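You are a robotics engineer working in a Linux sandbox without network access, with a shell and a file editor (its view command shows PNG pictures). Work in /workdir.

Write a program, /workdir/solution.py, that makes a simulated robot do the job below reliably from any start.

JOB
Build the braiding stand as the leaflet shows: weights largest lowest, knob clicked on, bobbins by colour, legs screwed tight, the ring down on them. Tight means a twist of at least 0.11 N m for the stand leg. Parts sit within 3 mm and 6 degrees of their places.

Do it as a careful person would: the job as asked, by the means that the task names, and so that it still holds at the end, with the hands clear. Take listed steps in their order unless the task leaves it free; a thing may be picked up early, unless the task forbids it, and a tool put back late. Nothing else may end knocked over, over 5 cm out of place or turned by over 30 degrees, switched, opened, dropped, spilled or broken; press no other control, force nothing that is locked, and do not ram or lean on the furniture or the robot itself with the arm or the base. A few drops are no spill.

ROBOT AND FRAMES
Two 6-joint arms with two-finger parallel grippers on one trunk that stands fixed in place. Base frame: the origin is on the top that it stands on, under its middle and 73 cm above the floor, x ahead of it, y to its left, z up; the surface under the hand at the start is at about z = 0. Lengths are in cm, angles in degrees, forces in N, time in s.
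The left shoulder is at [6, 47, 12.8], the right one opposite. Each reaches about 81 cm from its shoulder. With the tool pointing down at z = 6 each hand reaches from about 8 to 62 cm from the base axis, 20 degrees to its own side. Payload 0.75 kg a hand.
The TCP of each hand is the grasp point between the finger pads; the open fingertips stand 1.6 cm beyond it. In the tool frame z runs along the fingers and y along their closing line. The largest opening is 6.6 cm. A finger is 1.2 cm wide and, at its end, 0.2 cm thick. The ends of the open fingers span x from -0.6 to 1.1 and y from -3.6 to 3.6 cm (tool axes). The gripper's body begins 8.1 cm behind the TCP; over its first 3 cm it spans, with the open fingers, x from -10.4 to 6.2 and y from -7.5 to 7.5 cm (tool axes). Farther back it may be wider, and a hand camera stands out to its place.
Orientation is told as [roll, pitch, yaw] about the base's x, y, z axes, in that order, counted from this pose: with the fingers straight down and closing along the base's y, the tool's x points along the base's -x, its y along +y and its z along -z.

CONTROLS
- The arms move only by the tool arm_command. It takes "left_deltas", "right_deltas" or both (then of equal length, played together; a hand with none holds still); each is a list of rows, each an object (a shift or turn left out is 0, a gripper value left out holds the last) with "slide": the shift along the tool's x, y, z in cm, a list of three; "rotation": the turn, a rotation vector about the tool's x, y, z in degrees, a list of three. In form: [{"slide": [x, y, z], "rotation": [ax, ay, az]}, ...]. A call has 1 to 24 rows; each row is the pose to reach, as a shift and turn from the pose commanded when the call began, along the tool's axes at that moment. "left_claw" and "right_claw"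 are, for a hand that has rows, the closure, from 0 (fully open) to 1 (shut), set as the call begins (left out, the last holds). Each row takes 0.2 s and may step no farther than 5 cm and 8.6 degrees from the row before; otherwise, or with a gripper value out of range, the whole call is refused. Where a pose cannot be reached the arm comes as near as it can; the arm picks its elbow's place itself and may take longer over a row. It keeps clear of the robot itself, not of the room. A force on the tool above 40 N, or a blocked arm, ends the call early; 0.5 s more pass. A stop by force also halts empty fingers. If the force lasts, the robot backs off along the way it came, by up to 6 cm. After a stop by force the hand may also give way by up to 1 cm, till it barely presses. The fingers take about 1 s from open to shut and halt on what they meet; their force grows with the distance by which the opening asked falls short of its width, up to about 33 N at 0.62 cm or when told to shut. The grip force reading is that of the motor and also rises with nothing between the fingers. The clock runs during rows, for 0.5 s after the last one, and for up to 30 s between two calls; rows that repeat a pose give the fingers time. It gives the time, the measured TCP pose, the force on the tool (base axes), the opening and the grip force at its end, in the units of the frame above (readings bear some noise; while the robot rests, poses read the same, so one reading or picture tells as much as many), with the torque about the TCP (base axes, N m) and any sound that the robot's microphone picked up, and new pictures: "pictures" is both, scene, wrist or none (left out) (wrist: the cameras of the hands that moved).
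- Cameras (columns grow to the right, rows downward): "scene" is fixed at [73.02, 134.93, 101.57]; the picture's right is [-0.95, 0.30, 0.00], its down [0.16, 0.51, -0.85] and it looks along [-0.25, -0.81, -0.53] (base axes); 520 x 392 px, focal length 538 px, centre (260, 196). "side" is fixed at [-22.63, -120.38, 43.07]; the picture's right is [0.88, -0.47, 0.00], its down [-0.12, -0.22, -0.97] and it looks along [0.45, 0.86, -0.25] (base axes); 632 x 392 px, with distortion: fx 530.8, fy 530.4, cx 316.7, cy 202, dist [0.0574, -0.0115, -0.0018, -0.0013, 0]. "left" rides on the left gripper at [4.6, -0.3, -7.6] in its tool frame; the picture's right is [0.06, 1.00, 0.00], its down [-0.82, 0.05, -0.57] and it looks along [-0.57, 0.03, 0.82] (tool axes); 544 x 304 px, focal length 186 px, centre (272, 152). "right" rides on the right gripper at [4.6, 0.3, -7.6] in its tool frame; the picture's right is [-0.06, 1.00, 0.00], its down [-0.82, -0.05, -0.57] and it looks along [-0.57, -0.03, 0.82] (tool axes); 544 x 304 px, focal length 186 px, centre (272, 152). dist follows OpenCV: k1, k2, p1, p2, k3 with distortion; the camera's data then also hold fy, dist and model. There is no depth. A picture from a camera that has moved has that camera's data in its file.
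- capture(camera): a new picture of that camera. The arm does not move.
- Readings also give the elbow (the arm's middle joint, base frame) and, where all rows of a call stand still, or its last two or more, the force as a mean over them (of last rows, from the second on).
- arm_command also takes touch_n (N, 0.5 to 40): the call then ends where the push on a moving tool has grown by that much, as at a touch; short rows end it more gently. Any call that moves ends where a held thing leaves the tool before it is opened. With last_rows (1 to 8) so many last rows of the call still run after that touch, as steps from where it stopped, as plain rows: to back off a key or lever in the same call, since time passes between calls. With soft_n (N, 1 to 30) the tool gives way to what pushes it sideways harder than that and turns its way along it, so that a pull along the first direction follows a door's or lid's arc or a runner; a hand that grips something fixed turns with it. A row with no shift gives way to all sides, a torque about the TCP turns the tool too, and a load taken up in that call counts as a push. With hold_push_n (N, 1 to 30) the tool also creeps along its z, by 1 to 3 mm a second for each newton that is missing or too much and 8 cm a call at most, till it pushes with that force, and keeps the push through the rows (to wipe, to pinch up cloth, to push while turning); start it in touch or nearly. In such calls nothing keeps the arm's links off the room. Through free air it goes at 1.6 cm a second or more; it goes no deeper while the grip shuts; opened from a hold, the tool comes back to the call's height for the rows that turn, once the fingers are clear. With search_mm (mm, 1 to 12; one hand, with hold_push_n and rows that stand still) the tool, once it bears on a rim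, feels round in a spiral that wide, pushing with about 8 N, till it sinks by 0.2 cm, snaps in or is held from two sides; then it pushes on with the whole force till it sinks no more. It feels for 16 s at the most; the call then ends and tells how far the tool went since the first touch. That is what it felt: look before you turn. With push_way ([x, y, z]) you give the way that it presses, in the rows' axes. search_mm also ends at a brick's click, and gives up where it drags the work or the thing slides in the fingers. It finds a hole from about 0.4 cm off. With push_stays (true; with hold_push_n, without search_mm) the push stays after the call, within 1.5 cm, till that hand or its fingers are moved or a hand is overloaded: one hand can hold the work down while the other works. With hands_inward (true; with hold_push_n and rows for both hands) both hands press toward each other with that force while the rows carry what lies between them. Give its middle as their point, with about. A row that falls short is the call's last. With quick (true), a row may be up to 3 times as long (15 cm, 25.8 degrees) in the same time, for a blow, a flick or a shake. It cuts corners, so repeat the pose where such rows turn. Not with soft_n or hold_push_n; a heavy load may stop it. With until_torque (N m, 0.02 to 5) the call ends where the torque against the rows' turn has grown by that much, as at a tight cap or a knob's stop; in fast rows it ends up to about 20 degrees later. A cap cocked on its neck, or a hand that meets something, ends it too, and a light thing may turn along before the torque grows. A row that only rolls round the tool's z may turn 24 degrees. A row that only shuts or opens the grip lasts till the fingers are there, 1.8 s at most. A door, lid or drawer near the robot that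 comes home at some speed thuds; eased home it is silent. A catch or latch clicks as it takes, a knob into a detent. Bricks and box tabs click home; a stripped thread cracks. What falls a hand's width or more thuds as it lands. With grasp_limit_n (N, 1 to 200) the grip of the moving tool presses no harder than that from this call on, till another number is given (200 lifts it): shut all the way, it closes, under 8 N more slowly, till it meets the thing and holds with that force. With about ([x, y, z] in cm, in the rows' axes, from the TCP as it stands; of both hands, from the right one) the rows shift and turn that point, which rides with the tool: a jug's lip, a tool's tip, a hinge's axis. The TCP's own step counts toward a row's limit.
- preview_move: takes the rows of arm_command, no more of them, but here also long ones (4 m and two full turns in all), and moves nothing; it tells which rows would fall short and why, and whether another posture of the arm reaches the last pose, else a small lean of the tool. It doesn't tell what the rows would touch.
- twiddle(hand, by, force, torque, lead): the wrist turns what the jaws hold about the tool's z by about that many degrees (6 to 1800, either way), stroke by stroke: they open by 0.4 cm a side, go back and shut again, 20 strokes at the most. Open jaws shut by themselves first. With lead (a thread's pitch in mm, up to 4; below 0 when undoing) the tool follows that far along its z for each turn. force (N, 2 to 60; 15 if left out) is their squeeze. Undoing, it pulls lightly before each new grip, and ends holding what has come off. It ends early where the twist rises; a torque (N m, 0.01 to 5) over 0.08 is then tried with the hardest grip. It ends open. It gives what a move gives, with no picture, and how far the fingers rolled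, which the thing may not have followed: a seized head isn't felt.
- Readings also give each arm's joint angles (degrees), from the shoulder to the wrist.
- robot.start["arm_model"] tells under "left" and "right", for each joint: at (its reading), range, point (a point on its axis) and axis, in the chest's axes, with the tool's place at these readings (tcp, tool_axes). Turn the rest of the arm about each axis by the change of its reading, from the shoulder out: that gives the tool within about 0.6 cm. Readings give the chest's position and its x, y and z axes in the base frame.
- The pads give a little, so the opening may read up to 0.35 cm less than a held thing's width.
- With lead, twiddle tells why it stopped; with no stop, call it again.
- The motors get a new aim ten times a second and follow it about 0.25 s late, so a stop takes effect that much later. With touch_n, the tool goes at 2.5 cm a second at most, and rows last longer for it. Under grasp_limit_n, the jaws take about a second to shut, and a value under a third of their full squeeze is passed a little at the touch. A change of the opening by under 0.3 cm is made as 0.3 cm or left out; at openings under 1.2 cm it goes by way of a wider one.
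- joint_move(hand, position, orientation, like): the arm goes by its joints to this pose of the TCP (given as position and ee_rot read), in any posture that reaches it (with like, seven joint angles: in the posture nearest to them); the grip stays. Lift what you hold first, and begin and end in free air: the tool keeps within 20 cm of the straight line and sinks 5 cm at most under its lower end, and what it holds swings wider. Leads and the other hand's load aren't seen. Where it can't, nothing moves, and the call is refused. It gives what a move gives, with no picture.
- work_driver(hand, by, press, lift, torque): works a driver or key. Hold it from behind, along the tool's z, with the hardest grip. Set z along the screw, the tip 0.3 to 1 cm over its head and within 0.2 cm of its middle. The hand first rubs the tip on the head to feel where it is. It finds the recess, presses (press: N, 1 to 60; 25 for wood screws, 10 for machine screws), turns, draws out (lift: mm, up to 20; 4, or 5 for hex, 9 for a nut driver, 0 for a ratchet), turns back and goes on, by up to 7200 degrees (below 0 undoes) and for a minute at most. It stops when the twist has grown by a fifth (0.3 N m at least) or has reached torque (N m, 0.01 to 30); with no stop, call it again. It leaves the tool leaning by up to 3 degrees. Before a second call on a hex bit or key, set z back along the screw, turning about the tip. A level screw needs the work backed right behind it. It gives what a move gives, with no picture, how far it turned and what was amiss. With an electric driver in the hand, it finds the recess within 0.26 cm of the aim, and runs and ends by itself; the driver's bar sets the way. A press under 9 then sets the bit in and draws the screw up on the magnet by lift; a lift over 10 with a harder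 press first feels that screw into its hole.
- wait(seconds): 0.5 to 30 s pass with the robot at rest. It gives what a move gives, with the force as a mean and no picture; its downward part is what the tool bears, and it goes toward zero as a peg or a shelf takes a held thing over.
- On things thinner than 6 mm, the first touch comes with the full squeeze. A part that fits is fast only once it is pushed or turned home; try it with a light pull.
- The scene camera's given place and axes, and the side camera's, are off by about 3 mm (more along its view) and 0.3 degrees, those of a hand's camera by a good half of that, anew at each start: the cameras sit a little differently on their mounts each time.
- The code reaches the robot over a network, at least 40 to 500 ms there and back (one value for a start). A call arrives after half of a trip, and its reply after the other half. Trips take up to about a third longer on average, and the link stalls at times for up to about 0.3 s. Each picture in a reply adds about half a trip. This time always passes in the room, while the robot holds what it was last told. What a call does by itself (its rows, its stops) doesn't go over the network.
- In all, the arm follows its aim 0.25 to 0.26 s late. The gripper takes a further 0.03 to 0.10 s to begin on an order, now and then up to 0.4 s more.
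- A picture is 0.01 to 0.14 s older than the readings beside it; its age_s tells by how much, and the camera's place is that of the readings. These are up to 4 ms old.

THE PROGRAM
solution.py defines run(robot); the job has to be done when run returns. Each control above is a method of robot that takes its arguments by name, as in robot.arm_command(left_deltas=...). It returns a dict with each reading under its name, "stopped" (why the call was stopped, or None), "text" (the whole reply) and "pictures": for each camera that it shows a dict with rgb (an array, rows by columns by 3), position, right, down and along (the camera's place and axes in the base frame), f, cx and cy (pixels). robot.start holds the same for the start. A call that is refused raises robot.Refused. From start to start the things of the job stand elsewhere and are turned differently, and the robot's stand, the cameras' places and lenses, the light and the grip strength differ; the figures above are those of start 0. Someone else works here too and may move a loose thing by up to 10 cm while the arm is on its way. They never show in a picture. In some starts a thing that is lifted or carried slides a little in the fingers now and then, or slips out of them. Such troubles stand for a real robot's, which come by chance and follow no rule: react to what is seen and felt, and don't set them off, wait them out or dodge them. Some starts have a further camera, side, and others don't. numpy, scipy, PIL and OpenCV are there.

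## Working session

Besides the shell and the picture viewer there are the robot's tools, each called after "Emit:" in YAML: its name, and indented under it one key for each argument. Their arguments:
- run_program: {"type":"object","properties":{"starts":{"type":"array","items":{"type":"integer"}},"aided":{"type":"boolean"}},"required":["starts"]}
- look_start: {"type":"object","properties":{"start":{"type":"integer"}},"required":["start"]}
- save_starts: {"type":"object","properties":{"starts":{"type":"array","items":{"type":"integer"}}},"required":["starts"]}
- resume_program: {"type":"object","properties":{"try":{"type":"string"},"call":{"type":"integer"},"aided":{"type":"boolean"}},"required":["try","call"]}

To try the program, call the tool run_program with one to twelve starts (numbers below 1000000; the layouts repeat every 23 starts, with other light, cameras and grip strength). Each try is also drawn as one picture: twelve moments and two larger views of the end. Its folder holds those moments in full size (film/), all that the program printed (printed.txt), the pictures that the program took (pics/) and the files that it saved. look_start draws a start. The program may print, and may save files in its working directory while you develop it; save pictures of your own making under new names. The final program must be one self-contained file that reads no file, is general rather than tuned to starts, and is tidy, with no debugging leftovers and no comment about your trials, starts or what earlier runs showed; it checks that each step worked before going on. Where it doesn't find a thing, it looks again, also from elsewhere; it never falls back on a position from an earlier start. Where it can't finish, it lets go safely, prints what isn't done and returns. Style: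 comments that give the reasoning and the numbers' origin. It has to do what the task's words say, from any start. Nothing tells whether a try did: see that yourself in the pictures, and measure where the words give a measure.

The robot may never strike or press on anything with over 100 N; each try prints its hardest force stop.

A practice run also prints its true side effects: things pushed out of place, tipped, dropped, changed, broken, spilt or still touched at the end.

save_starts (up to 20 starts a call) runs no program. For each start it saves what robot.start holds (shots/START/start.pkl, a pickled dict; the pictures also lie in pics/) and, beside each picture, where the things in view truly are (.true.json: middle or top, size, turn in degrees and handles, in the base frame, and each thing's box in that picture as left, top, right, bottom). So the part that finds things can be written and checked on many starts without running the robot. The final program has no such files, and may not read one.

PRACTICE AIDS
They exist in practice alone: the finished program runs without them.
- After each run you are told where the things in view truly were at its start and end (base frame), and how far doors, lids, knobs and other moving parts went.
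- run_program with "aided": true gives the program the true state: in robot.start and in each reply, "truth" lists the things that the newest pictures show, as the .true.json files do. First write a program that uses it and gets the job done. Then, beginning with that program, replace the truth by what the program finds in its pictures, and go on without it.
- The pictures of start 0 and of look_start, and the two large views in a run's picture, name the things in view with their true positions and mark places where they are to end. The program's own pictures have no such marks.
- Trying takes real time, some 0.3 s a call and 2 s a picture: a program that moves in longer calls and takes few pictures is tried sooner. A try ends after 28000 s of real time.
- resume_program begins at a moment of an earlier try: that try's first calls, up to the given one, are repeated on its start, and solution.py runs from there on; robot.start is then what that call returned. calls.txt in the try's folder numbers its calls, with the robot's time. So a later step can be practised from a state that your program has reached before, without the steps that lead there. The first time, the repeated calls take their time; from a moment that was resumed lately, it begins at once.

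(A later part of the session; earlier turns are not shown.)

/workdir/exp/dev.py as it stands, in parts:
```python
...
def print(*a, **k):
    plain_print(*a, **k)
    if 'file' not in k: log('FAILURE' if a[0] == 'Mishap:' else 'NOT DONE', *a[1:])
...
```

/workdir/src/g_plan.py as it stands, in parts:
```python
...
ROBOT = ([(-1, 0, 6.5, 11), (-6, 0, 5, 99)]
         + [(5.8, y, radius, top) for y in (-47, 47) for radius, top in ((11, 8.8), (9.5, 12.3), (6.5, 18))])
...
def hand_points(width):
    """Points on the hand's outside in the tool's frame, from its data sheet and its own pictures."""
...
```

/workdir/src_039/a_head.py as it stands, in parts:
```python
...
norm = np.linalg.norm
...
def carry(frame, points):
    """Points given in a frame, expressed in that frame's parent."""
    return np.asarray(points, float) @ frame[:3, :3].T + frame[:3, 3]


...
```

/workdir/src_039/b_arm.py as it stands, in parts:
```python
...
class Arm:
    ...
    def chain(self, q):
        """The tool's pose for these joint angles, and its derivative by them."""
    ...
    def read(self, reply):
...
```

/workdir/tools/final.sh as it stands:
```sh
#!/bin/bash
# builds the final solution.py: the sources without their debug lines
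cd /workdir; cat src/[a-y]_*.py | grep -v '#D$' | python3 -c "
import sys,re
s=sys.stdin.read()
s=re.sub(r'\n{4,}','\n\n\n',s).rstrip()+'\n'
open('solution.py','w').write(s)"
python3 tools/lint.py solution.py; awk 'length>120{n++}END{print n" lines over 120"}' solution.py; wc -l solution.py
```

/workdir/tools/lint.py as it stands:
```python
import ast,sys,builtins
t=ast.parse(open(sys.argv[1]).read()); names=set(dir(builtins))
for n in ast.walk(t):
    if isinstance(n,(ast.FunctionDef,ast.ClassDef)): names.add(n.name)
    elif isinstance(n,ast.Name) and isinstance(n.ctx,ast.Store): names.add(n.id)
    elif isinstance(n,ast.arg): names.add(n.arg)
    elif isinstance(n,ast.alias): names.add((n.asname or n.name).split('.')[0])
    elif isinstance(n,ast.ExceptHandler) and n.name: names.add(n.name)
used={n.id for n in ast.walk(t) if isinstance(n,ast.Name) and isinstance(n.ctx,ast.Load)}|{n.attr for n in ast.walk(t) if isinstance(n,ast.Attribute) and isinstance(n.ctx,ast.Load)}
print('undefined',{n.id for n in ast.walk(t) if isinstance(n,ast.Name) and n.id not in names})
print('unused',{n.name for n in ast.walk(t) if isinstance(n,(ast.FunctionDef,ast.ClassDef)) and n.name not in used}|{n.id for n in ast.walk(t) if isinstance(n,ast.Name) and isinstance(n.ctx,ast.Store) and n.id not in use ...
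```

```bash
cd /workdir && ls runs/042_start179/*world* && grep -n "world" runs/042_start179/log.txt | cut -c1-900; cp runs/042_start179/$(ls runs/042_start179 | grep world | head -1) view/w.jpg; python3 -c "
import cv2; a=cv2.imread('view/w.jpg'); cv2.imwrite('view/a.png',a)"
```

```text
runs/042_start179/s0064_world.jpg
runs/042_start179/s0452_world.jpg
48:  64 world [('leg', [18.5, 18.0, 1.4], 0.88), ('leg', [18.0, 23.0, 1.4], 0.88), ('leg', [16.0, 34.0, 1.4], 0.87), ('leg', [17.0, 28.5, 1.4], 0.85), ('ring', [36.5, 24.0, 0.2], 1.0), ('largest weight', [45.9, -48.1, 0.0], 0.89), ('green bobbin', [45.4, -7.7, -0.1], 0.89), ('yellow bobbin', [37.2, -34.0, -0.1], 0.88), ('yellow bobbin', [17.2, -18.8, -0.0], 0.88), ('red bobbin', [42.1, -18.4, 0.0], 0.87), ('green bobbin', [29.1, -32.6, 0.0], 0.86), ('yellow bobbin', [15.1, -33.5, -0.1], 0.85), ('large weight', [53.4, -33.0, 0.1], 0.85), ('blue bobbin', [26.2, -20.4, 0.1], 0.83), ('small weight', [15.2, -34.3, 0.0], 0.83), ('knob', [60.5, -26.9, -0.0], 0.82), ('red bobbin', [18.6, -41.3, 0.0], 0.78), ('smallest weight', [47.3, -24.2, -0.0], 0.77), ('small weight', [37.6, -34.6, -0.0], 0.63), ('smallest weight', [23.4, -60.2, -0.0], 0.62), ('small weight', [17.5, -18.4, -0.0], 0.59)]
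471: 452 world [('leg', [18.5, 18.0, 1.4], 0.88), ('leg', [18.0, 23.0, 1.4], 0.88), ('leg', [16.0, 34.0, 1.4], 0.87), ('leg', [17.0, 28.5, 1.4], 0.85), ('ring', [36.5, 24.0, 0.2], 1.0), ('smallest weight', [23.4, -60.2, -0.0], 0.62)]
```

View /workdir/view/a.png

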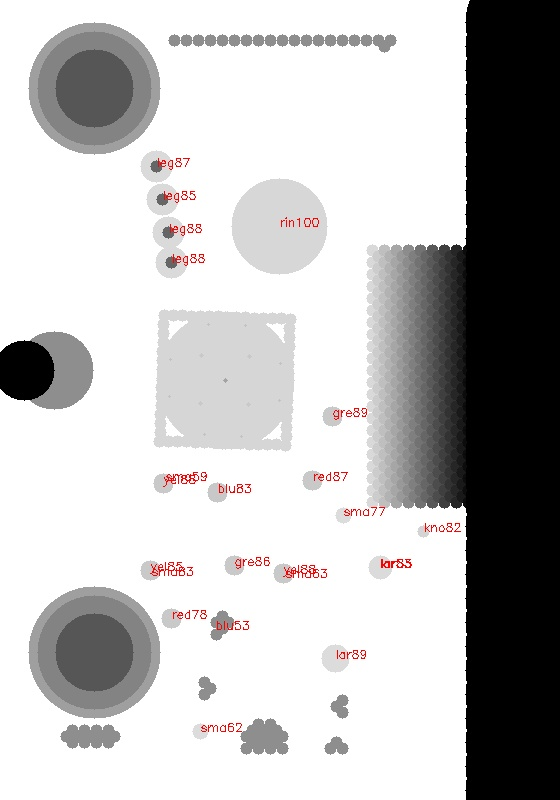

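```bash
cd /workdir && ls exp; grep -l preview exp/* old/* 2>/dev/null
```

```text
body.py
cal.pkl
dev.py
drop2.py
drop3.py
drop4.py
drops.py
e1.py
e2.py
e3.py
e4.py
e5.py
e6.py
kin.py
lib0.py
vis0.py
x0.py
x1.py
x2.py
x3.py
x4.py
x5.py
x6.py
y1.py
exp/body.py
exp/e5.py
```

```bash
cd /workdir && cat exp/body.py; ls runs | head -0; grep -l "body" runs/*/printed.txt | head
```

```text
def body_test(self):
    rng = np.random.default_rng(1); out = []; arm = self.right
    arm.tour([arm.readings_for(pose(arm.shoulder + (24, 10, 8), tool_axes(20)))])
    for width in (6.6,):
      for n in range(700):
        if n % 3 == 2: at = np.array([rng.uniform(0, 16), rng.uniform(-20, 6), 1.5])
        else: at = arm.shoulder * [1, 1, 0] + rng.uniform(9, 20) * heading(rng.uniform(-20, 110)) + 1.5 * UP
        tool = pose(at, tool_axes(rng.uniform(0, 360), rng.choice([0, 0, 8, 15, 28, -20])))
        if arm.margin(tool) < -8 or arm.margin(raised(tool, 14)) < -8: continue
        qs = list(np.linspace(arm.aim, arm.angles(raised(tool, 24)), 11)[1:]) + [arm.angles(raised(tool, h)) for h in (20, 17, 14, 12, 10, 8, 6.5, 5, 4, 3, 2, 1, 0)]
        back = inverse(arm.chain(arm.aim)[0]); steps = [back @ arm.chain(q)[0] for q in qs]
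        try:
            r = REC.robot.preview_move(right_deltas=[{'slide': s[:3, 3].round(3).tolist(), 'rotation': turn_of(s[:3, :3]).round(3).tolist()} for s in steps])
            out.append((qs, r['text']))
        except REC.Refused as e: out.append((qs, 'REFUSED %s' % e))
    STATES['body'] = out
Builder.build = body_test
```

```bash
cd /workdir && grep -l "'body'" tools/*.py; for f in $(grep -l "'body'" tools/*.py); do cat $f; done; cat tools/sheet.py | head -30
```

```text
tools/t35.py
tools/t37.py
exec(open('/workdir/tools/env.py').read())
import re,collections
r=rec('runs/027_start16'); B=r['states']['body']; a=Arm(Stub(r['start']),'right')
D=[]  # last good, first bad
G=[]
for qs,t in B:
    m=re.search(r'\(row (\d+): ([^;]*);',t)
    if not m: G+=qs[12:]; continue
    k=int(m[1])-1
    if 'body' in m[2] and k>10: D.append((qs[k-1],qs[k])); G+=qs[12:k]
def feat(q):
    T=a.chain(q)[0]; w=T[:3,3]-a.hand*T[:3,2]
    return np.r_[T[:3,3],q,norm((T[:3,3]-a.shoulder)[:2]),norm(w-a.shoulder)]
if __name__=='__main__':
  print(len(D),len(G))
  P=hand_points(6.6)
  def gaps(q):
    at=carry(a.chain(q)[0],P); out=[]
    for x,y,rr,top in ROBOT[:4]:
        g=np.maximum(norm(at[:,:2]-(x,y),axis=1)-rr,at[:,2]-top); out+= [g.min()]; 
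    return np.array(out)
  o=np.full((700,900,3),255,np.uint8); f=lambda p:(int(80+p[0]*10),int(650-(p[1]+56)*10))
  for qs,t in B:
    m=re.search(r'\(row (\d+): ([^;]*);',t); T=a.chain(qs[-1])[0]; col=(0,160,0) if not m else (255,0,0) if 'body' in m[2] else (0,0,255)
    cv2.circle(o,f(T[:2,3]),2,col,-1); cv2.line(o,f(T[:2,3]),f(T[:2,3]+T[:2,0]*1.0),col)
  gb=np.array([gaps(q).min() for _,q in D]); gg=np.array([gaps(q).min() for q in G]); print(np.percentile(gb,[0,10,50,90,97,100]),np.percentile(gg,[0,1,3,10,50]))
  for k in np.argsort(-gb)[:25]: print(feat(D[k][1]).round(1),gaps(D[k][1]).round(1))
  save('view/a.png',o)
__name__='x'
exec(open('/workdir/tools/t35.py').read())
from scipy.optimize import least_squares
TB=np.array([a.chain(q)[0] for _,q in D]); TG=np.array([a.chain(q)[0] for q in G])
near=lambda T:norm(T[:,:2,3]-(6,-47),axis=1)<23
o=np.full((900,1500,3),255,np.uint8)
# upright-hand samples only: last good (green) and first bad (red), fingertip position of the inner finger
def f2(T):
    d=(T[:3,3]-a.shoulder)*[1,1,0]; r=norm(d); return r,T[2,3],bearing(d),abs(wrap(bearing(-T[:,0])-bearing(d)))
for qs,t in B:
    T=a.chain(qs[-1])[0]
    if T[2,2]>-.995 or norm(T[:2,3]-(6,-47))>21: continue
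    m=re.search(r'\(row (\d+): ([^;]*);',t); r_,z,az,y=f2(T)
    if m and 'body' not in m[2]: continue
    z=a.chain(qs[int(m[1])-1])[0][2,3] if m else 0
    for x0,v,s in((50,y,3.6),(800,az+20,5)):
        cv2.putText(o,'%.0f'%z,(int(x0+v*s),int(880-(r_-9)*76)),0,.5,(255,0,0) if m else (0,150,0),1)
for r_ in range(9,21): cv2.putText(o,str(r_),(2,int(880-(r_-9)*76)),0,.6,(0,0,0))
save('view/a.png',o)
import pickle, numpy as np, cv2, sys
def load(i): return pickle.load(open(f'/workdir/shots/{i}/start.pkl','rb'))
def grid(ims,nc):
    h=max(i.shape[0] for i in ims); w=max(i.shape[1] for i in ims)
    nr=(len(ims)+nc-1)//nc
    o=np.zeros((nr*h,nc*w,3),np.uint8)
    for k,i in enumerate(ims):
        o[(k//nc)*h:(k//nc)*h+i.shape[0],(k%nc)*w:(k%nc)*w+i.shape[1]]=i
    return o
def save(p,rgb): cv2.imwrite(p,rgb[...,::-1])
import glob
def last(k=1): return sorted(glob.glob('/workdir/runs/*'),key=lambda s:int(s.split('/')[-1].split('_')[0]))[-k]
def log(d=None): return pickle.load(open((d or last())+'/log.pkl','rb'))
def pic(r): return list(r['pictures'].values())[0]
def up(i,s): return cv2.resize(i,None,fx=s,fy=s,interpolation=cv2.INTER_CUBIC)
def plot(series,w=500,h=260,title=''):
    o=np.full((h,w,3),255,np.uint8); X=np.concatenate([s[0] for s in series]); Y=np.concatenate([s[1] for s in series])
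    x0,x1,y0,y1=X.min(),X.max()+1e-9,Y.min(),Y.max()+1e-9
    f=lambda x,y:np.c_[40+(np.asarray(x)-x0)/(x1-x0)*(w-50),h-20-(np.asarray(y)-y0)/(y1-y0)*(h-40)].astype(np.int32)
    for y in np.linspace(y0,y1,5):
        p=f([x0,x1],[y,y]); cv2.line(o,tuple(p[0]),tuple(p[1]),(220,220,220)); cv2.putText(o,'%.2f'%y,(0,p[0][1]+4),0,.35,(0,0,0))
    for s,c in zip(series,[(255,0,0),(0,0,255),(0,150,0),(0,0,0),(200,0,200),(200,150,0)]*5):
        p=f(*s[:2])
        if len(s)<3: cv2.polylines(o,[p],False,c,1,cv2.LINE_AA)
        for q in p: cv2.circle(o,tuple(q),2,c,-1)
    cv2.putText(o,'%s  x %.2f..%.2f'%(title,x0,x1),(50,h-4),0,.45,(0,0,0)); return o
def shots(pats,d=None,nc=3,crop=None,sc=1):
    d=d or last(); fs=[f for f in sorted(glob.glob(d+'/s[0-9]*.jpg')) if any(p in f.split('/')[-1] for p in pats)]; ims=[]
    for f in fs:
        o=cv2.imread(f)[...,::-1]
```

```bash
cd /workdir && cat > tools/t82.py <<'E'
__name__='x'
exec(open('/workdir/tools/t35.py').read())
P=hand_points(6.6)
def gap(q,R):
    at=carry(a.chain(q)[0],P); R=np.array(R,float)
    return np.maximum(cdist(at[:,:2],R[:,:2])-R[:,2],at[:,2:]-R[:,3]).min()
near=lambda q: norm(a.chain(q)[0][:2,3]-(6,-47))<23
D=[d for d in D if near(d[1])]; G=[q for q in G if near(q)]
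old=[c for c in ROBOT if c[2]!=9.5]
for R in (old,ROBOT):
    gb=np.array([gap(q,R) for _,q in D]); gg=np.array([gap(q,R) for q in G]); print(len(D),len(G),np.percentile(gb,[0,10,50,75,90,97,100]),np.percentile(gg,[0,1,3,10,50]))
def f(q):
    T=a.chain(q)[0]; d=(T[:3,3]-a.shoulder)*[1,1,0]; u=d/norm(d)
    return np.r_[norm(d),T[2,3],np.degrees(np.arcsin(T[:3,2]@u)),q]
for k in np.argsort(-gb)[:30]: print(f(D[k][1]).round(1),'%.1f %.1f'%(gb[k],gap(D[k][0],ROBOT)))
for q in ([24.1,-30.1,156.6,.2,54.2,-5.7],[9.7,-29.3,154.8,-3.9,56.5,-10.7],[49.6,-5.4,137.3,-16.4,86.6,156.5],[38.9,-16.7,140.7,-10,79.9,159.1],[21.1,-11.8,144.8,-13.2,69.6,156]):
    q=np.array(q); print(f(q).round(1),'%.1f'%gap(q,ROBOT))
E
python3 tools/t82.py
```

```text
275 2490 [-4.46 -2.55 -0.89 -0.43 -0.08  0.18  0.43] [-3.97 -1.97 -1.58 -0.36  1.55]
275 2490 [-4.46 -2.73 -1.18 -0.53 -0.11  0.16  0.43] [-3.97 -2.34 -1.8  -0.73  1.34]
[ 18.4   1.5  -0.3 108.  -14.2 151.5 -11.2  44.7 108.7] 0.4 0.8
[ 13.3   9.5   0.   55.2 -40.5 150.    0.   70.5  24.9] 0.4 1.0
[ 16.4   1.5  -0.  108.9 -19.5 155.5   0.   44.  -16.5] 0.3 0.7
[ 16.1   3.5 -12.   38.  -12.  146.7 -13.7  62.  -29.4] 0.3 0.3
[ 18.5   1.5  -0.  105.1 -15.1 151.8   0.   43.3 -90.1] 0.2 1.2
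[ 16.1   6.5  -0.   53.1 -29.8 150.5   0.   59.3 100. ] 0.2 0.6
[  20.     1.5   11.5   13.9  -10.4  154.3   41.    45.6 -124.6] 0.2 0.2
[  16.1    6.5   -2.4   20.6  -27.   149.1    8.1   61.7 -120.8] 0.2 0.7
[ 17.    3.5  -4.6  -3.6 -16.2 149.3 -15.2  56.2 132.4] 0.2 0.3
[ 17.4   3.5  -0.   40.5 -21.5 151.9   0.   49.7  56.4] 0.1 0.4
[ 15.    1.5 -19.5 126.1  -2.7 145.6 -14.2  63.1 161.6] 0.1 0.1
[ 15.5   6.5 -10.3  38.  -19.  145.5  14.   69.3  34.8] 0.1 0.4
[ 13.    9.5   0.   12.7 -41.3 150.3   0.   70.9 -27.2] 0.1 0.8
[ 17.    5.5   3.5  27.  -28.  152.1   9.5  54.  -78.8] 0.1 0.3
[ 13.5   3.5 -17.7  -1.  -14.  148.7   6.9  64.6  14.4] 0.1 0.1
[ 16.9   1.5   0.   62.2 -18.4 154.7   0.   43.8  87.2] 0.0 0.0
[ 16.6   5.5  -0.   43.8 -27.  151.    0.   56.  -72.4] 0.0 0.4
[ 16.7   6.5   5.6  26.2 -27.7 151.9  22.9  60.5  70.4] 0.0 0.6
[  16.5    4.5   -5.7   22.7  -18.4  148.6   13.8   59.8 -135.2] 0.0 0.3
[ 14.4   9.5   0.  107.7 -37.6 148.6   0.   69.  -41.7] -0.0 0.8
[ 18.    1.5   3.6  39.8  -8.5 152.3 -33.5  52.3 136. ] -0.0 -0.0
[ 15.6   6.5  -7.7  12.5 -20.4 146.6  15.9  68.2  40.3] -0.1 0.3
[  14.5    9.5    0.5   19.1  -34.8  148.4   15.1   71.6 -113.2] -0.1 0.5
[ 16.6   3.5   0.   88.3 -23.4 153.2   0.   50.1 -40.4] -0.1 0.2
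[ 12.2   9.5 -19.7 101.5 -25.4 143.7   2.2  81.7   5.8] -0.1 1.0
[ 14.3   9.5  -9.5 -31.5 -26.2 144.2  13.6  77.4  37.5] -0.1 0.7
[ 15.1   5.5  -0.    7.6 -30.6 153.2   0.   57.4 144.7] -0.1 0.3
[ 12.8   8.   -0.    4.8 -40.3 153.    0.   67.3  19.3] -0.1 0.3
[  15.6    6.5   -0.6   45.2  -27.3  150.4   15.8   63.1 -118.4] -0.1 0.3
[ 15.7   5.5   0.   29.1 -29.1 152.3   0.   56.8 136.4] -0.1 0.4
[ 14.    3.9  -0.7  24.1 -30.1 156.6   0.2  54.2  -5.7] -0.7
[ 14.3   4.5  -1.7   9.7 -29.3 154.8  -3.9  56.5 -10.7] 0.0
[ 14.7   8.2 -26.2  49.6  -5.4 137.3 -16.4  86.6 156.5] 0.2
[ 14.4   8.5 -20.2  38.9 -16.7 140.7 -10.   79.9 159.1] 0.5
[ 14.9   4.8 -16.9  21.1 -11.8 144.8 -13.2  69.6 156. ] 0.1
```

```bash
cd /workdir && cat tools/last.py; python3 tools/last.py 042_ 5; grep -h "twist" runs/042*/log.txt | awk '{print $3}' | sort -n | sed -n '1,6p;$p'; grep -c snap runs/042*/log.txt
```

```text
import sys,glob,cv2,numpy as np
# contact sheet: for each run dir, the picture k before the last one
k=int(sys.argv[2]) if len(sys.argv)>2 else 1
ims=[]
for d in sorted(glob.glob('/workdir/runs/%s*'%sys.argv[1])):
    f=sorted(glob.glob(d+'/pics/*.png'),key=lambda p:int(p.split('/')[-1].split('_')[0]))
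    im=cv2.imread(f[-k]); im=cv2.resize(im,(544,304)); cv2.putText(im,d.split('start')[-1]+' '+f[-k].split('/')[-1],(4,296),0,.5,(0,255,255),1); ims.append(im)
while len(ims)%3: ims.append(ims[0]*0)
cv2.imwrite('/workdir/view/a.png',np.vstack([np.hstack(ims[i:i+3]) for i in range(0,len(ims),3)]))
0.170
0.171
0.172
0.175
0.177
0.177
0.272
runs/042_start160/log.txt:2
runs/042_start161/log.txt:2
runs/042_start162/log.txt:2
runs/042_start163/log.txt:2
runs/042_start164/log.txt:2
runs/042_start165/log.txt:2
runs/042_start166/log.txt:2
runs/042_start167/log.txt:2
runs/042_start179/log.txt:2
runs/042_start181/log.txt:2
runs/042_start202/log.txt:2
runs/042_start204/log.txt:2
```

View /workdir/view/a.png

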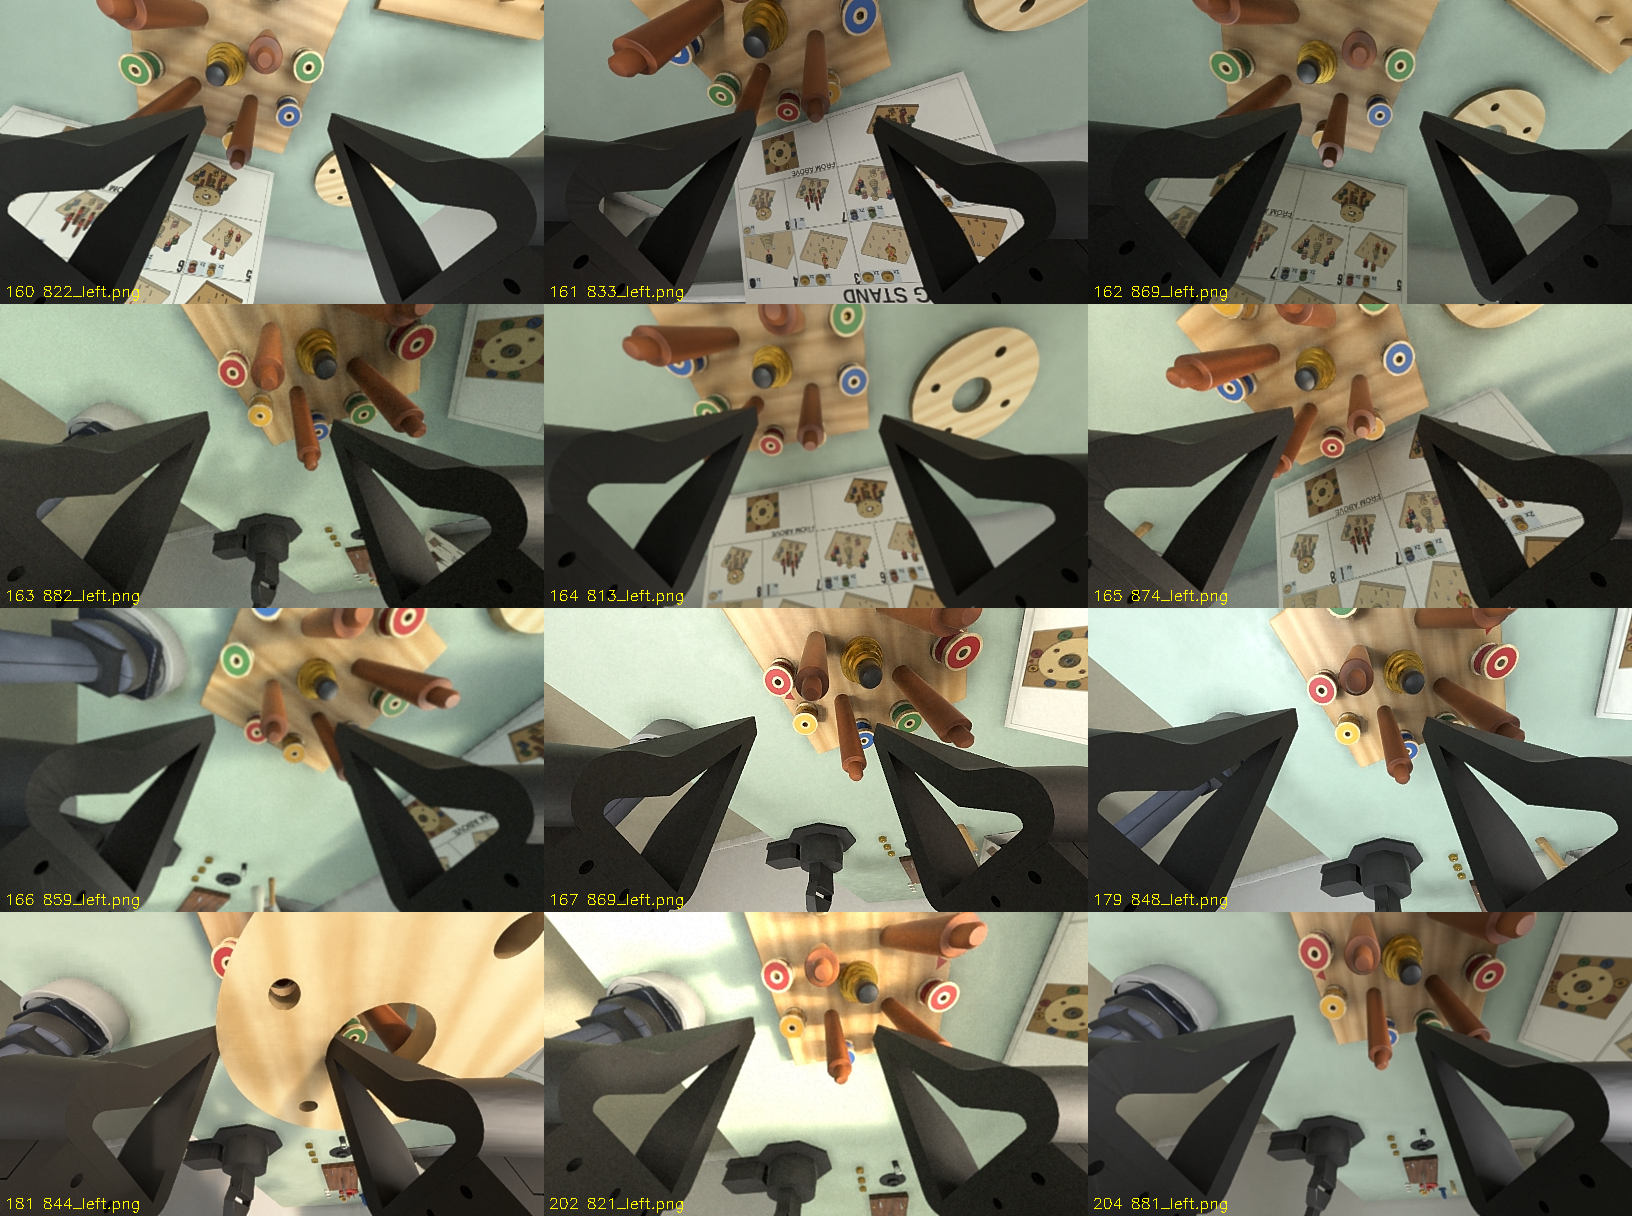

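```bash
cd /workdir && cp -r src src_042; cat src/e_parts.py src/f_find.py | grep -v '#D$'
```

```text
# ---------------------------------------------------------------- the loose parts

class Kind:
    """A sort of part: its looks and the ways to hold it. Its origin is the middle of its underside."""

    def __init__(self, name, radius, height, pieces, grasps, width=None, in_hand=None):
        self.name, self.radius, self.height, self.pieces = name, radius, height, pieces
        self.in_hand = in_hand or pieces        # its looks between the fingers, over the board
        self.plain = [piece for piece in pieces if not piece.fine]      # what shows from afar
        self.grasps = grasps                    # poses of the tool in the part's frame
        self.width = width or 2 * radius        # between the fingers
        self.opening = min(OPEN, self.width + 1.6)
        levels = np.linspace(0, height, 2 + int(height / 3))
        self.points = lathe([(radius, z) for z in levels], sides=8 + int(3 * radius))

    def middle(self, frame):
        return carry(frame, self.height / 2 * UP)

    def resting(self, place, axes):
        """The frame with these axes in which the part rests on a level top, its middle over a place."""
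        rise = self.height / 2 * abs(axes[2, 2]) + self.radius * norm(axes[:2, 2])
        return pose(place + rise * UP - self.height / 2 * axes[:, 2], axes)

    def settled(self, frame):
        """A fitted frame with its y axis made level, and upright or on its side if it nearly is."""
        tilt = tilt_of(frame)
        if self is RING and tilt > 2:       # its holes leave no choice of axes
            return frame
        if abs(wrap(tilt, 90)) < 7:
            tilt = 90 * round(tilt / 90)
        axes = rot_z(bearing(frame[:, 2 if tilt % 180 else 0])) @ rot_y(tilt)
        return pose(self.middle(frame) - self.height / 2 * axes[:, 2], axes)

    def ends(self, frame):
        """The frames that tell this pose: a lying weight or bobbin may be stood on either end."""
        if self in (KNOB, LEG) or tilt_of(frame) < 70:
            return [frame]
        return [frame, frame @ pose(self.height * UP, rot_y(180) @ rot_z(180))]

    def alike(self, frame, other):
        """Of all frames that tell this pose, the nearest to another."""
        frame = max(self.ends(frame), key=lambda end: end[:, 2] @ other[:, 2])
        twist = bearing(frame[:3, :3].T @ other[:3, 0])
        return frame @ pose(axes=rot_z(twist - wrap(twist, 90) if self is RING else twist))

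    def side_grasps(self, tilt):
        """Grasps for a part that has toppled; the tips pass its axis, but stay 0.35 cm above the table.

        The hand leans so as to turn it up as far as it can. Where there is no room for that, a grasp
        by a short part's ends or square across a leg at least serves to lay it somewhere else.
        """
        depth, middle = max(0, TIP + .35 - self.radius), pose(self.height / 2 * UP)
        grasps = [grasp(tilt - lean, .55 * self.height, depth)
                  for lean in ((38,) if self is LEG else (13, 20, 28)) if tilt - lean > STEEP]
        if abs(tilt - 90) < 15 and abs(self.height - self.width) < .3:
            grasps.append(middle @ pose(axes=turn((90, 0, 0))) @ grasp(0, 0, depth))
        if abs(tilt - 90) < 25 and self is LEG:
            grasps += [middle @ grasp(lean, 0, depth) for lean in (90, -90)]
        return grasps

    def stays_lying(self, hold):
        """Whether a part that is held so can only be laid down again."""
        return abs(hold[2, 1]) > .7 or self is LEG and abs(hold[2, 2]) < .3


def grasp(lean, height, depth, aside=0.):
    """The tool's pose that pinches a part at this height, `depth` beyond the TCP."""
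    axes = tool_axes(0, lean)
    return pose((0, aside, height) - depth * axes[:, 2], axes)


# Leaning the hand, with the part upright, adds up to 9 cm of reach; leaning it back clears the arm's own foot.
# Beyond STEEP the camera no longer sees a peg under the part, but the hand can fetch it out of a corner.
LEANS, STEEP = (0, 8, 15, 22, 28, -20, 36, 44), 30


def low_grasps(height, depth, aside=0., leans=LEANS):
    """Grasps near the table; they rise with the lean so that the tips' corners stay 0.25 cm up."""
    return [grasp(lean, height + .006 * abs(lean), depth, aside) for lean in leans]


def disc(radius, bottom, top, bevel=.06, sides=40):
    return lathe([(radius - bevel, bottom), (radius, bottom + bevel), (radius, top - bevel),
                  (radius - bevel, top)], sides=sides)


def mark(radius, height, colour, least, at=(0, 0), trust=1., fine=False):
    return Piece(lathe([(radius, height)], (*at, 0)), colour, least, trust, 1, fine, 1 if height else -1)


def weight(name, diameter):
    pieces = [Piece(disc(diameter / 2, 0, 1.2), ANY, .1), mark(diameter / 2 - .04, 1.2, ANY, .1, trust=.3),
              mark(.475, 1.2, -BRIGHT, .1)]
    return Kind(name + ' weight', diameter / 2, 1.2, pieces, low_grasps(.8, 1.1))


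def bobbin(name, label):
    """Two wooden flanges with thread between them, and a round label of the thread's colour on top."""
    pieces = [Piece(disc(1.7, 2.8, 3.6), ANY, .1),
              Piece(disc(1.56, .9, 2.8, .01), label - .5 * BRIGHT, .1, fine=True),
              Piece(disc(1.7, 0, .7), WOODEN, .05, trust=.3), mark(1.66, 3.6, ANY, .1, trust=.3),
              mark(1.467, 3.6, label, .1, fine=True), mark(.635, 3.6, -label, .1, fine=True),
              mark(.37, 3.6, -BRIGHT, .15)]
    in_hand = pieces[:2] + [Piece(pieces[2].corners, ANY)] + pieces[3:]     # there wood lies before wood
    return Kind(name + ' bobbin', 1.7, 3.6, pieces, [grasp(lean, 3., 0) for lean in LEANS], in_hand=in_hand)


WEIGHTS = [weight('largest', 4.8), weight('large', 4.1), weight('small', 3.4), weight('smallest', 2.7)]
KNOB = Kind('knob', 1.1, 2.2, [Piece(lathe([(1.1, 0), (1.1, 1.6), (.95, 2), (.6, 2.2)]), 2 * GREYER - BRIGHT),
                               mark(.42, 0, -BRIGHT, .1)], low_grasps(1.1, .9))
BOBBINS = {colour: bobbin(colour, label) for colour, label in
           dict(yellow=WARMER, red=REDDER, green=-REDDER, blue=-WARMER).items()}

RACK_TOP, LEG_SHOULDER = 1.4, 13.
LEG_BODY = disc(1.1, 0, LEG_SHOULDER, .03)
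LEG_HEAD = [Piece(lathe([(.58, LEG_SHOULDER), (.58, 14.2), (.4, 14.5)]), ANY),
            Piece(lathe([(1.08, LEG_SHOULDER)]), ANY, trust=.3), mark(.4, 14.5, ANY, .08)]
# The more the hand leans the lower it holds a leg, or else the foot would leave the picture.
# Shade helps to tell a leg from the rack and its neighbours; over the board its own shadow would mislead.
LEG = Kind('leg', 1.1, 14.5, [Piece(LEG_BODY, REDDER - .3 * BRIGHT)] + LEG_HEAD,
           [grasp(lean, 11 - lean / 16, 0) for lean in (0, 8, 15, 20, 24)],
           in_hand=[Piece(LEG_BODY, REDDER)] + LEG_HEAD)

# The ring is too wide for the fingers: they take it by its wall, one of them in the bore.
RING_RIM, RING_BORE = 8.05, 2.5
RING_HOLES = [2, 3, 4, 5]       # among its pieces
RING = Kind('ring', RING_RIM, 1.6,
            [Piece(disc(RING_RIM, 0, 1.6, sides=96), WOODEN, .04, layer=-1), mark(RING_BORE, 1.6, ANY, .06)]
            + [mark(.65, 1.6, -BRIGHT, .1, at, 2.) for at in STUDS],
            [tool for side in (-1, 1) for tool in low_grasps(.9, 1., side * (RING_RIM + RING_BORE) / 2, LEANS[:4])],
            RING_RIM - RING_BORE)

KIT = WEIGHTS + [KNOB] + [kind for kind in BOBBINS.values() for _ in range(2)] + [LEG] * 4 + [RING]     # in order

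# ---------------------------------------------------------------- finding things from afar

LABEL = lathe([(1.05, 0)], sides=16)     # around a part's hole; there lie both label and brass


def ramp(values, low, high):
    return np.clip((values - low) / (high - low), 0, 1)


def blurred(values, sigma):
    return cv2.GaussianBlur(values.astype(np.float32), (0, 0), sigma)


def clearance(places, cylinders):
    """The distance from each place to the nearest of the cylinders (x, y, radius, ...)."""
    return (cdist(places[:, :2], cylinders[:, :2]) - cylinders[:, 2]).min(1, initial=np.inf)


def peaks(score, least, apart):
    """Indices of the local maxima above a bound, the highest first."""
    top = cv2.dilate(score.astype(np.float32), np.ones((2 * apart + 1,) * 2, np.uint8))
    found = np.argwhere((score.astype(np.float32) >= top) & (score > least))
    return sorted(map(tuple, found), key=lambda at: -score[at])


def match_wood(views, height, shape, yaws, avoid=None):
    """Place and yaw at which a flat wooden shape best explains the views, and the share explained.

    shape(x, y) is 1 on the wood and negative where bare table has to show around it.
    """
    places = grid(height)
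    votes, count = np.zeros(places.shape[:2]), np.zeros(places.shape[:2])
    for view in views:
        tints, seen = view.tints(places)
        votes += seen * (2 * ramp(tints @ WOODEN, .03, .13) - 1)
        count += seen
    wood = (votes / np.maximum(count, 1)).astype(np.float32)
    if avoid is not None:
        wood[norm(places[..., :2] - avoid[:2], axis=2) < BOARD] = 0
    patch, best = grid(0, (-20, 20.1), (-20, 20.1)), (-np.inf,)
    for yaw in yaws:
        x, y, _ = np.moveaxis(patch @ rot_z(yaw), 2, 0)
        template = shape(x, y).astype(np.float32)
        score = cv2.filter2D(wood, -1, template, borderType=cv2.BORDER_CONSTANT) / abs(template).sum()
        at = np.unravel_index(score.argmax(), score.shape)
        best = max(best, (score[at], *places[at][:2], yaw))
    return np.array(best[1:]), best[0]


def board_shape(x, y):
    out = np.maximum(abs(x), abs(y)) - BOARD
    return (out < 0) - 1. * ((out > 0) & (out < 2.5))


def ring_shape(x, y):
    r = np.hypot(x, y)
    return ((r > RING_BORE) & (r < RING.radius)) - 2. * (r < RING_BORE) - 1. * ((r > RING.radius) & (r < 10))


def find_ring(views, base):
    """The ring's pose, or None. It lies flat unless it fits clearly better aslant, as after a fall."""
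    place, score = match_wood(views, RING.height, ring_shape, [0], base[:3, 3])
    if score < .3:
        return None
    hinge, found = np.cross(UP, heading(bearing(place - base[:3, 3]))), []      # for leaning on the board
    for view, tilt, yaw in product(views, (0, 8, 20), range(0, 90, 15)):
        spread = spread_of((.7, .7, 1), (6, 6, 8)) if tilt else spread_of((.7, .7, .2), (.2, .2, 8))
        fit = view.fit_placed(RING.pieces, RING.resting(place, turn(tilt * hinge) @ rot_z(yaw)), spread, (7, 5, 3, 2))
        credit = .8 * (tilt_of(fit.frame) > 4) if tilt else 1
        found.append((credit * fit.count * fit.share(RING_HOLES), fit.frame))
    worth, frame = max(found, key=lambda item: item[0])
    return RING.settled(frame) if worth > 20 else None


def find_legs(views):
    """Places of upright legs: columns that look red-brown from foot to top in every near view."""
    votes = count = np.zeros(grid(0).shape[:2])
    for view in views:
        for height in (4, 7, 10, 13):
            tints, seen = view.tints(grid(height))
            seen &= norm(grid(0) - view.camera[:3, 3], axis=2) < 65
            votes, count = votes + seen * ramp(tints @ REDDER, .25, .35), count + seen
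    score = blurred(votes / (count + .5), 1.2)
    return [(grid(0)[at], score[at]) for at in peaks(score, .6, 6)]


def stands_free(view, kind, place):
    """The share of bare table on a line 0.6 cm outside the part's outline."""
    back = inverse(view.camera) @ pose(place)
    points, _ = view.outline(back, lathe([(kind.radius + .6, 0), (kind.radius + .6, kind.height)]), 2)
    pixels = view.pixels(carry(back, points))
    columns, rows = pixels[view.shows(pixels)].round().astype(int).T
    return view.bare[rows, columns].sum() / (len(rows) + 1)


def kinds_by_colour(view, points):
    """The kinds of weight or bobbin that the colour at these points allows."""
    tints = view.tints(points[None])[0][0]
    red, warm = tints @ REDDER, tints @ WARMER
    reddish = red > np.maximum(.3, .65 * warm)
    glare = (tints @ BRIGHT > .15) | (tints[:, 0] + view.table[0] > np.log(235))
    brassy = (warm > .25) | glare & (red > .02)
    for kinds, agree in (([BOBBINS['blue']], warm < -.15), ([BOBBINS['green']], (red < -.04) & (warm > -.05)),
                         ([BOBBINS['red']], reddish), (WEIGHTS + [BOBBINS['yellow']], brassy)):
        if agree.mean() > .8:
            return kinds
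    return []


def suspects(view):
    """(kind, place) pairs worth a fit: a small part has a hole in a coloured ring, or is dark."""
    step, level = .2, 2.4
    eye = view.camera[:3, 3]
    places = grid(level, step=step)
    tints, seen = view.tints(places)
    seen = (blurred(seen, .5 / step) > .97) & (norm(places - eye, axis=2) < 52)
    radius = norm(grid(0, (-1.4, 1.5), (-1.4, 1.5), step), axis=2)
    ring, core = (radius > .8) & (radius < 1.3), radius < .45
    contrast = cv2.filter2D(tints, -1, ring / ring.sum() - core / core.sum())
    holes = (peaks(np.hypot(contrast @ REDDER, contrast @ WARMER) * seen, .06, 2)
             + peaks(contrast @ BRIGHT * seen, .12, 2))
    plastic = tints @ KNOB.pieces[0].colour
    blobs = blurred(plastic, .8 / step) - blurred(plastic, 2 / step)
    found = [(at, kind, kind.height) for at in set(holes) for kind in kinds_by_colour(view, LABEL + places[at])]
    found += [(at, KNOB, KNOB.height / 2) for at in peaks(blobs * seen, .08, 6) if abs(tints[at] @ WARMER) < .2]
    for at, kind, height in found:
        place = (eye + (places[at] - eye) * (height - eye[2]) / (level - eye[2])) * [1, 1, 0]
        if stands_free(view, kind, place) > .5:
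            yield kind, place


def fit_standing(view, kind, place, step):
    """The best of nine fits of an upright part that start `step` apart around a place."""
    spread = spread_of((.7, .7, .15), (.2, .2, .01))
    reaches = [*np.arange(view.span(step, place + kind.height * UP), 1.9, -2.5), 2, 2]
    return max((view.fit_placed(kind.pieces, pose(place), spread, reaches, aside)
                for aside in box((0, -step, step), (0, -step, step), (0,))), key=Fit.share)


def worth_of(kind, fit):
    """From afar a bobbin's rings blur into each other, and even a true one shares only 0.7."""
    return min(.9, fit.share() + .2) if kind in BOBBINS.values() else fit.share()


def sightings(view):
    """(worth, kind, place) of what may be small parts in a view from afar; they may overlap."""
    for kind, place in suspects(view):
        fit = (fit_standing(view, kind, place, .4) if kind is KNOB
               else view.fit_placed(kind.plain, pose(place), spread_of((.3, .3, .15), (.2, .2, .01)), (2, 2)))
        if worth_of(kind, fit) > .55:
            yield worth_of(kind, fit) * stands_free(view, kind, place), kind, fit.frame[:3, 3]


def find_parts(views):
    """Merges the views' sightings; a part is the surer the more of the views in reach show it."""
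    groups = []
    for worth, kind, place in sorted((s for view in views for s in sightings(view)), key=lambda s: -s[0]):
        group = next((g for g in groups if g[0] is kind and norm((g[1] - place)[:2]) < .8), None)
        if group:
            group[2].append(worth)
        else:
            groups.append((kind, place, [worth]))
    found = []
    for kind, place, worths in groups:
        chances = sum(view.has_in_sight(place + kind.height * UP, kind.radius + .3) for view in views)
        found.append((np.mean(worths[:2]) * min(1, len(worths) / (chances + .5)) ** .25, kind, place))
    return sorted(found, key=lambda item: -item[0])


def find_room(places, green, seen):
    """Upright cylinders (x, y, radius, top) for the wall and the leaflet, from a map of the green table.

    Sunlit table is as pale as paper, so the leaflet is told by its shape: it is 40 cm wide and
    stands near the table's far end.
    """
    x, y = places[..., 0], places[..., 1]
    end = np.percentile(x[green], 99.9)
    template = -np.ones((9, 47), np.float32)        # its front edge in the middle, with table around it
    template[4:, 3:-3] = 1
    score = cv2.filter2D(np.float32(seen - 2. * green), -1, template, borderType=cv2.BORDER_CONSTANT)
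    front, middle = places.reshape(-1, 2)[np.where(abs(end - 20 - x) < 12, score, -np.inf).argmax()]
    # The leaflet leans back and rises by less than 1.6 cm for each cm.
    behind = (x - front + 1) * (abs(y - middle) < 22) * ((x + y) % 2 == 0)
    leaflet = np.dstack([places, np.ones(x.shape), np.minimum(1.6 * behind, 30)])[behind > 0]
    # The wall rises where the table ends, and its sill stands out by 5 cm.
    return np.vstack([leaflet, [(end + 4.5, along, 10, 60) for along in range(-70, 60, 4)]])


def find_clutter(views, known):
    """Cylinders for the room, and for all small strangers outside the known cylinders.

    A spot is free where a third of the near views see bare table on it.
    """
    places, seen, green, bare = grid(0, step=1.), 0, 0, 0
    for view in views:
        tints, in_view = view.tints(places)
        in_view &= norm(places - view.camera[:3, 3], axis=2) < 52
        plain, greenish = abs(tints @ WARMER) < .15, blurred(tints @ GREYER, .6) < .03
        sunlit = plain & (tints @ BRIGHT > .05) | ((tints + view.table).max(2) > np.log(240))
        seen, green = seen + in_view, green + (in_view & plain & greenish)
        bare += in_view & (plain & greenish | sunlit)
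    places = places[..., :2]
    room = find_room(places, green > seen / 3, seen > 0)
    solid = (seen > 0) & (bare <= seen / 3)
    solid[solid] = clearance(places[solid], np.vstack([known, room])) > 2
    solid = cv2.morphologyEx(np.uint8(solid), cv2.MORPH_OPEN, np.ones((2, 2), np.uint8)) > 0
    return room, np.reshape([(*at, 1, 11) for at in places[solid] if at.sum() % 2 == 0], (-1, 4))


# ---------------------------------------------------------------- finding what has fallen

def support(base, places):
    """The height of the table or the board under these places."""
    return BOARD_TOP * (abs(carry(inverse(base), places))[..., :2].max(-1) < BOARD)


def strays(views, base, known):
    """Places, clear of the known cylinders, where something small looks like neither table nor board."""
    places = grid(1.4, step=.3)
    votes = count = np.zeros(places.shape[:2])
    places[..., 2] += support(base, places)
    scales = np.c_[REDDER / .15, WARMER / .25, BRIGHT / .6]     # how much shade and grain change each
    for view in views:
        tints, seen = view.tints(places)
        seen &= norm(places - view.camera[:3, 3], axis=2) < 45
        board = tints[seen & (places[..., 2] > BOARD_TOP)]
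        odd = norm(tints @ scales, axis=2)
        if len(board) > 200:
            odd = np.minimum(odd, norm((tints - np.median(board, axis=0)) @ scales, axis=2))
        votes, count = votes + seen * ramp(odd, .6, 1.2), count + seen
    odd, found = votes / (count + .3), []
    odd[odd > 0] *= clearance(places[odd > 0], known) > .4
    for at in peaks(blurred(odd, 1.7) - blurred(odd, 12), .27, 3):
        if all(norm(places[at] - place) > 1.2 for place in found):
            found.append(places[at])
    return found


def fit_through(views, pieces, frame, spread):
    """Fits a model in one view after the other, each going on from what the earlier ones showed."""
    fits = []
    for view in views:
        fits.append(view.fit_placed(pieces, frame, spread, (view.span(.45, frame[:3, 3]), 3, 2, 2)))
        # Even when calibrated, two views disagree by about 0.15 cm.
        frame, spread = fits[-1].frame, fits[-1].spread + spread_of((.15, .15, .03), .1)
    return Fit(frame, spread, np.concatenate([fit.which for fit in fits]), np.concatenate([fit.good for fit in fits]))


def has_its_colour(view, kind, frame):
    """Whether the end or the side that faces the camera has this kind's colour."""
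    if kind is LEG and tilt_of(frame) > 20:
        tints, seen = view.tints(carry(frame, np.outer(np.arange(1, LEG_SHOULDER, .5), UP))[None])
        return (tints[seen] @ REDDER > .25).sum() > .75 * seen.sum()
    if kind in (KNOB, LEG, RING):
        return True
    eye = carry(inverse(frame), view.camera[:3, 3])
    side = lathe([(kind.radius - .1, kind.height * level) for level in (.4, .5, .6)])
    side = side[side[:, :2] @ eye[:2] > .7 * kind.radius * norm(eye[:2])]
    return kind in kinds_by_colour(view, carry(frame, LABEL + kind.height * UP if eye[2] > .6 * norm(eye) else side))


def fit_fallen(views, kind, place, base, propped, hints=()):
    """The best fit of a part that lies in any way on the table or the board at a place, or None.

    It rests on an end or on its side, unless something is near on which it may be `propped`.
    """
    place = np.r_[place[:2], support(base, place)]
    views = sorted((view for view in views if view.has_in_sight(place + UP, .5)),
                   key=lambda view: norm(view.camera[:3, 3] - place))[:3]
    if not views:
        return None
    frames, starts = list(hints), []
    for tilt in np.arange(0, 181 if kind is KNOB else 91, 22.5 if propped else 90):
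        count = 1 + int(max(17, 5 * kind.height) * heading(tilt)[1])    # so that its ends step by 0.6 cm
        frames += [kind.resting(place, rot_z(360 * k / count) @ rot_y(tilt)) for k in range(count)]
    for frame in frames:
        score, frame = views[0].sweep(frame, kind.pieces, max(1.8, .4 * kind.height))
        if has_its_colour(views[0], kind, frame):
            starts.append((score, frame))
    starts = [frame for _, frame in sorted(starts, key=lambda start: -start[0])]
    resting = [kind.resting((*kind.middle(frame)[:2], place[2]), frame[:3, :3])
               for frame in starts if abs(wrap(tilt_of(frame), 90)) < 1]
    views = views[:1] + views[::-1]
    fits = [(1, fit_through(views, kind.pieces, frame, spread_of((.5, .5, .12), (1.5, 1.5, 10))))
            for frame in resting[:7]]
    for frame in starts[:7] if propped else []:
        fit = fit_through(views, kind.pieces, frame, spread_of((.5, .5, 1), 12))
        points = carry(fit.frame, kind.points)
        if np.percentile(points[:, 2] - support(base, points), 8) > -.3:
            fits.append((.92, fit))     # with more freedom it has to fit better
    return max(fits, key=lambda item: item[0] * item[1].merit())[1] if fits else None
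```

```bash
cd /workdir && tools/final.sh && cp solution.py final_043.py && grep -n "#D\|SKIP\|log(\|shot(\|show_world\|open(\|pickle\|traceback" solution.py; grep -n -i "trial\|start [0-9]\|earlier run\|runs showed\|layout" solution.py; tail -60 solution.py
```

```text
undefined set()
unused {'__init__', '_', 'run'}
 lines over 120
2156 solution.py
455:        self.log = np.log(self.rgb.astype(np.float32) + 10)     # the offset tames noise in the dark
1016:    glare = (tints @ BRIGHT > .15) | (tints[:, 0] + view.table[0] > np.log(235))
1114:        sunlit = plain & (tints @ BRIGHT > .05) | ((tints + view.table).max(2) > np.log(240))
    def fix_leg(self, at):
        """Stands a leg on a stud and screws it tight; one that has toppled off is fetched again."""
        for _ in range(3):
            self.install(LEG, (*at, BOARD_TOP), STUD_TOP)
            if self.persist(self.screw, at):
                return
            self.leads[LEG] = carry(self.base, self.seated.pop()[1])
        raise GivenUp('a leg does not stay on its stud')

    def persist(self, step, *arguments):
        """Tries a step up to three times."""
        for _ in range(3):
            try:
                return step(*arguments)
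            except Failure as failure:
                trouble = str(failure)
                self.recover(trouble)
        raise GivenUp(trouble)

    # ---- the leaflet

    def farthest_first(self, places, arm):
        return sorted(places, key=lambda at: -norm(carry(self.base, (*at, 0)) - arm.shoulder))

    def check(self, step, *arguments):
        """Persists at a step whose failure is reported, but is no reason to leave the rest undone."""
        try:
            self.persist(step, *arguments)
        except GivenUp as trouble:
            print('Not done:', trouble)

    def build(self):
        self.persist(self.explore)
        height = BOARD_TOP
        for kind in WEIGHTS + [KNOB]:
            self.install(kind, (0, 0, height), ROD_TOP)
            height += kind.height
        self.check(self.click_knob)
        for colour, kind in BOBBINS.items():
            pins = [at for at, wanted in zip(PINS, PIN_COLOURS) if wanted == colour]
            for at in self.farthest_first(pins, self.right):
                self.install(kind, (*at, BOARD_TOP), PIN_TOP)
        # The far legs come first, while no others stand in the way of the leaning hand.
        for at in self.farthest_first(STUDS, self.left):
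            self.fix_leg(at)
        self.install(RING, (0, 0, BOARD_TOP + LEG_SHOULDER), BOARD_TOP + LEG.height)
        self.check(self.settle_ring)


def run(robot):
    builder = Builder(robot)
    try:
        builder.build()
    except Exception as trouble:        # whatever it is, the hands still have to let go and withdraw
        print('Not done:', trouble)
        print('Not mounted:', ', '.join(kind.name for kind in builder.missing) or 'nothing')
    for arm in sorted(builder.arms, key=lambda arm: arm is not builder.working):
        for step in (builder.set_aside, builder.park):
            with suppress(robot.Refused):
                builder.check(step, arm)
```

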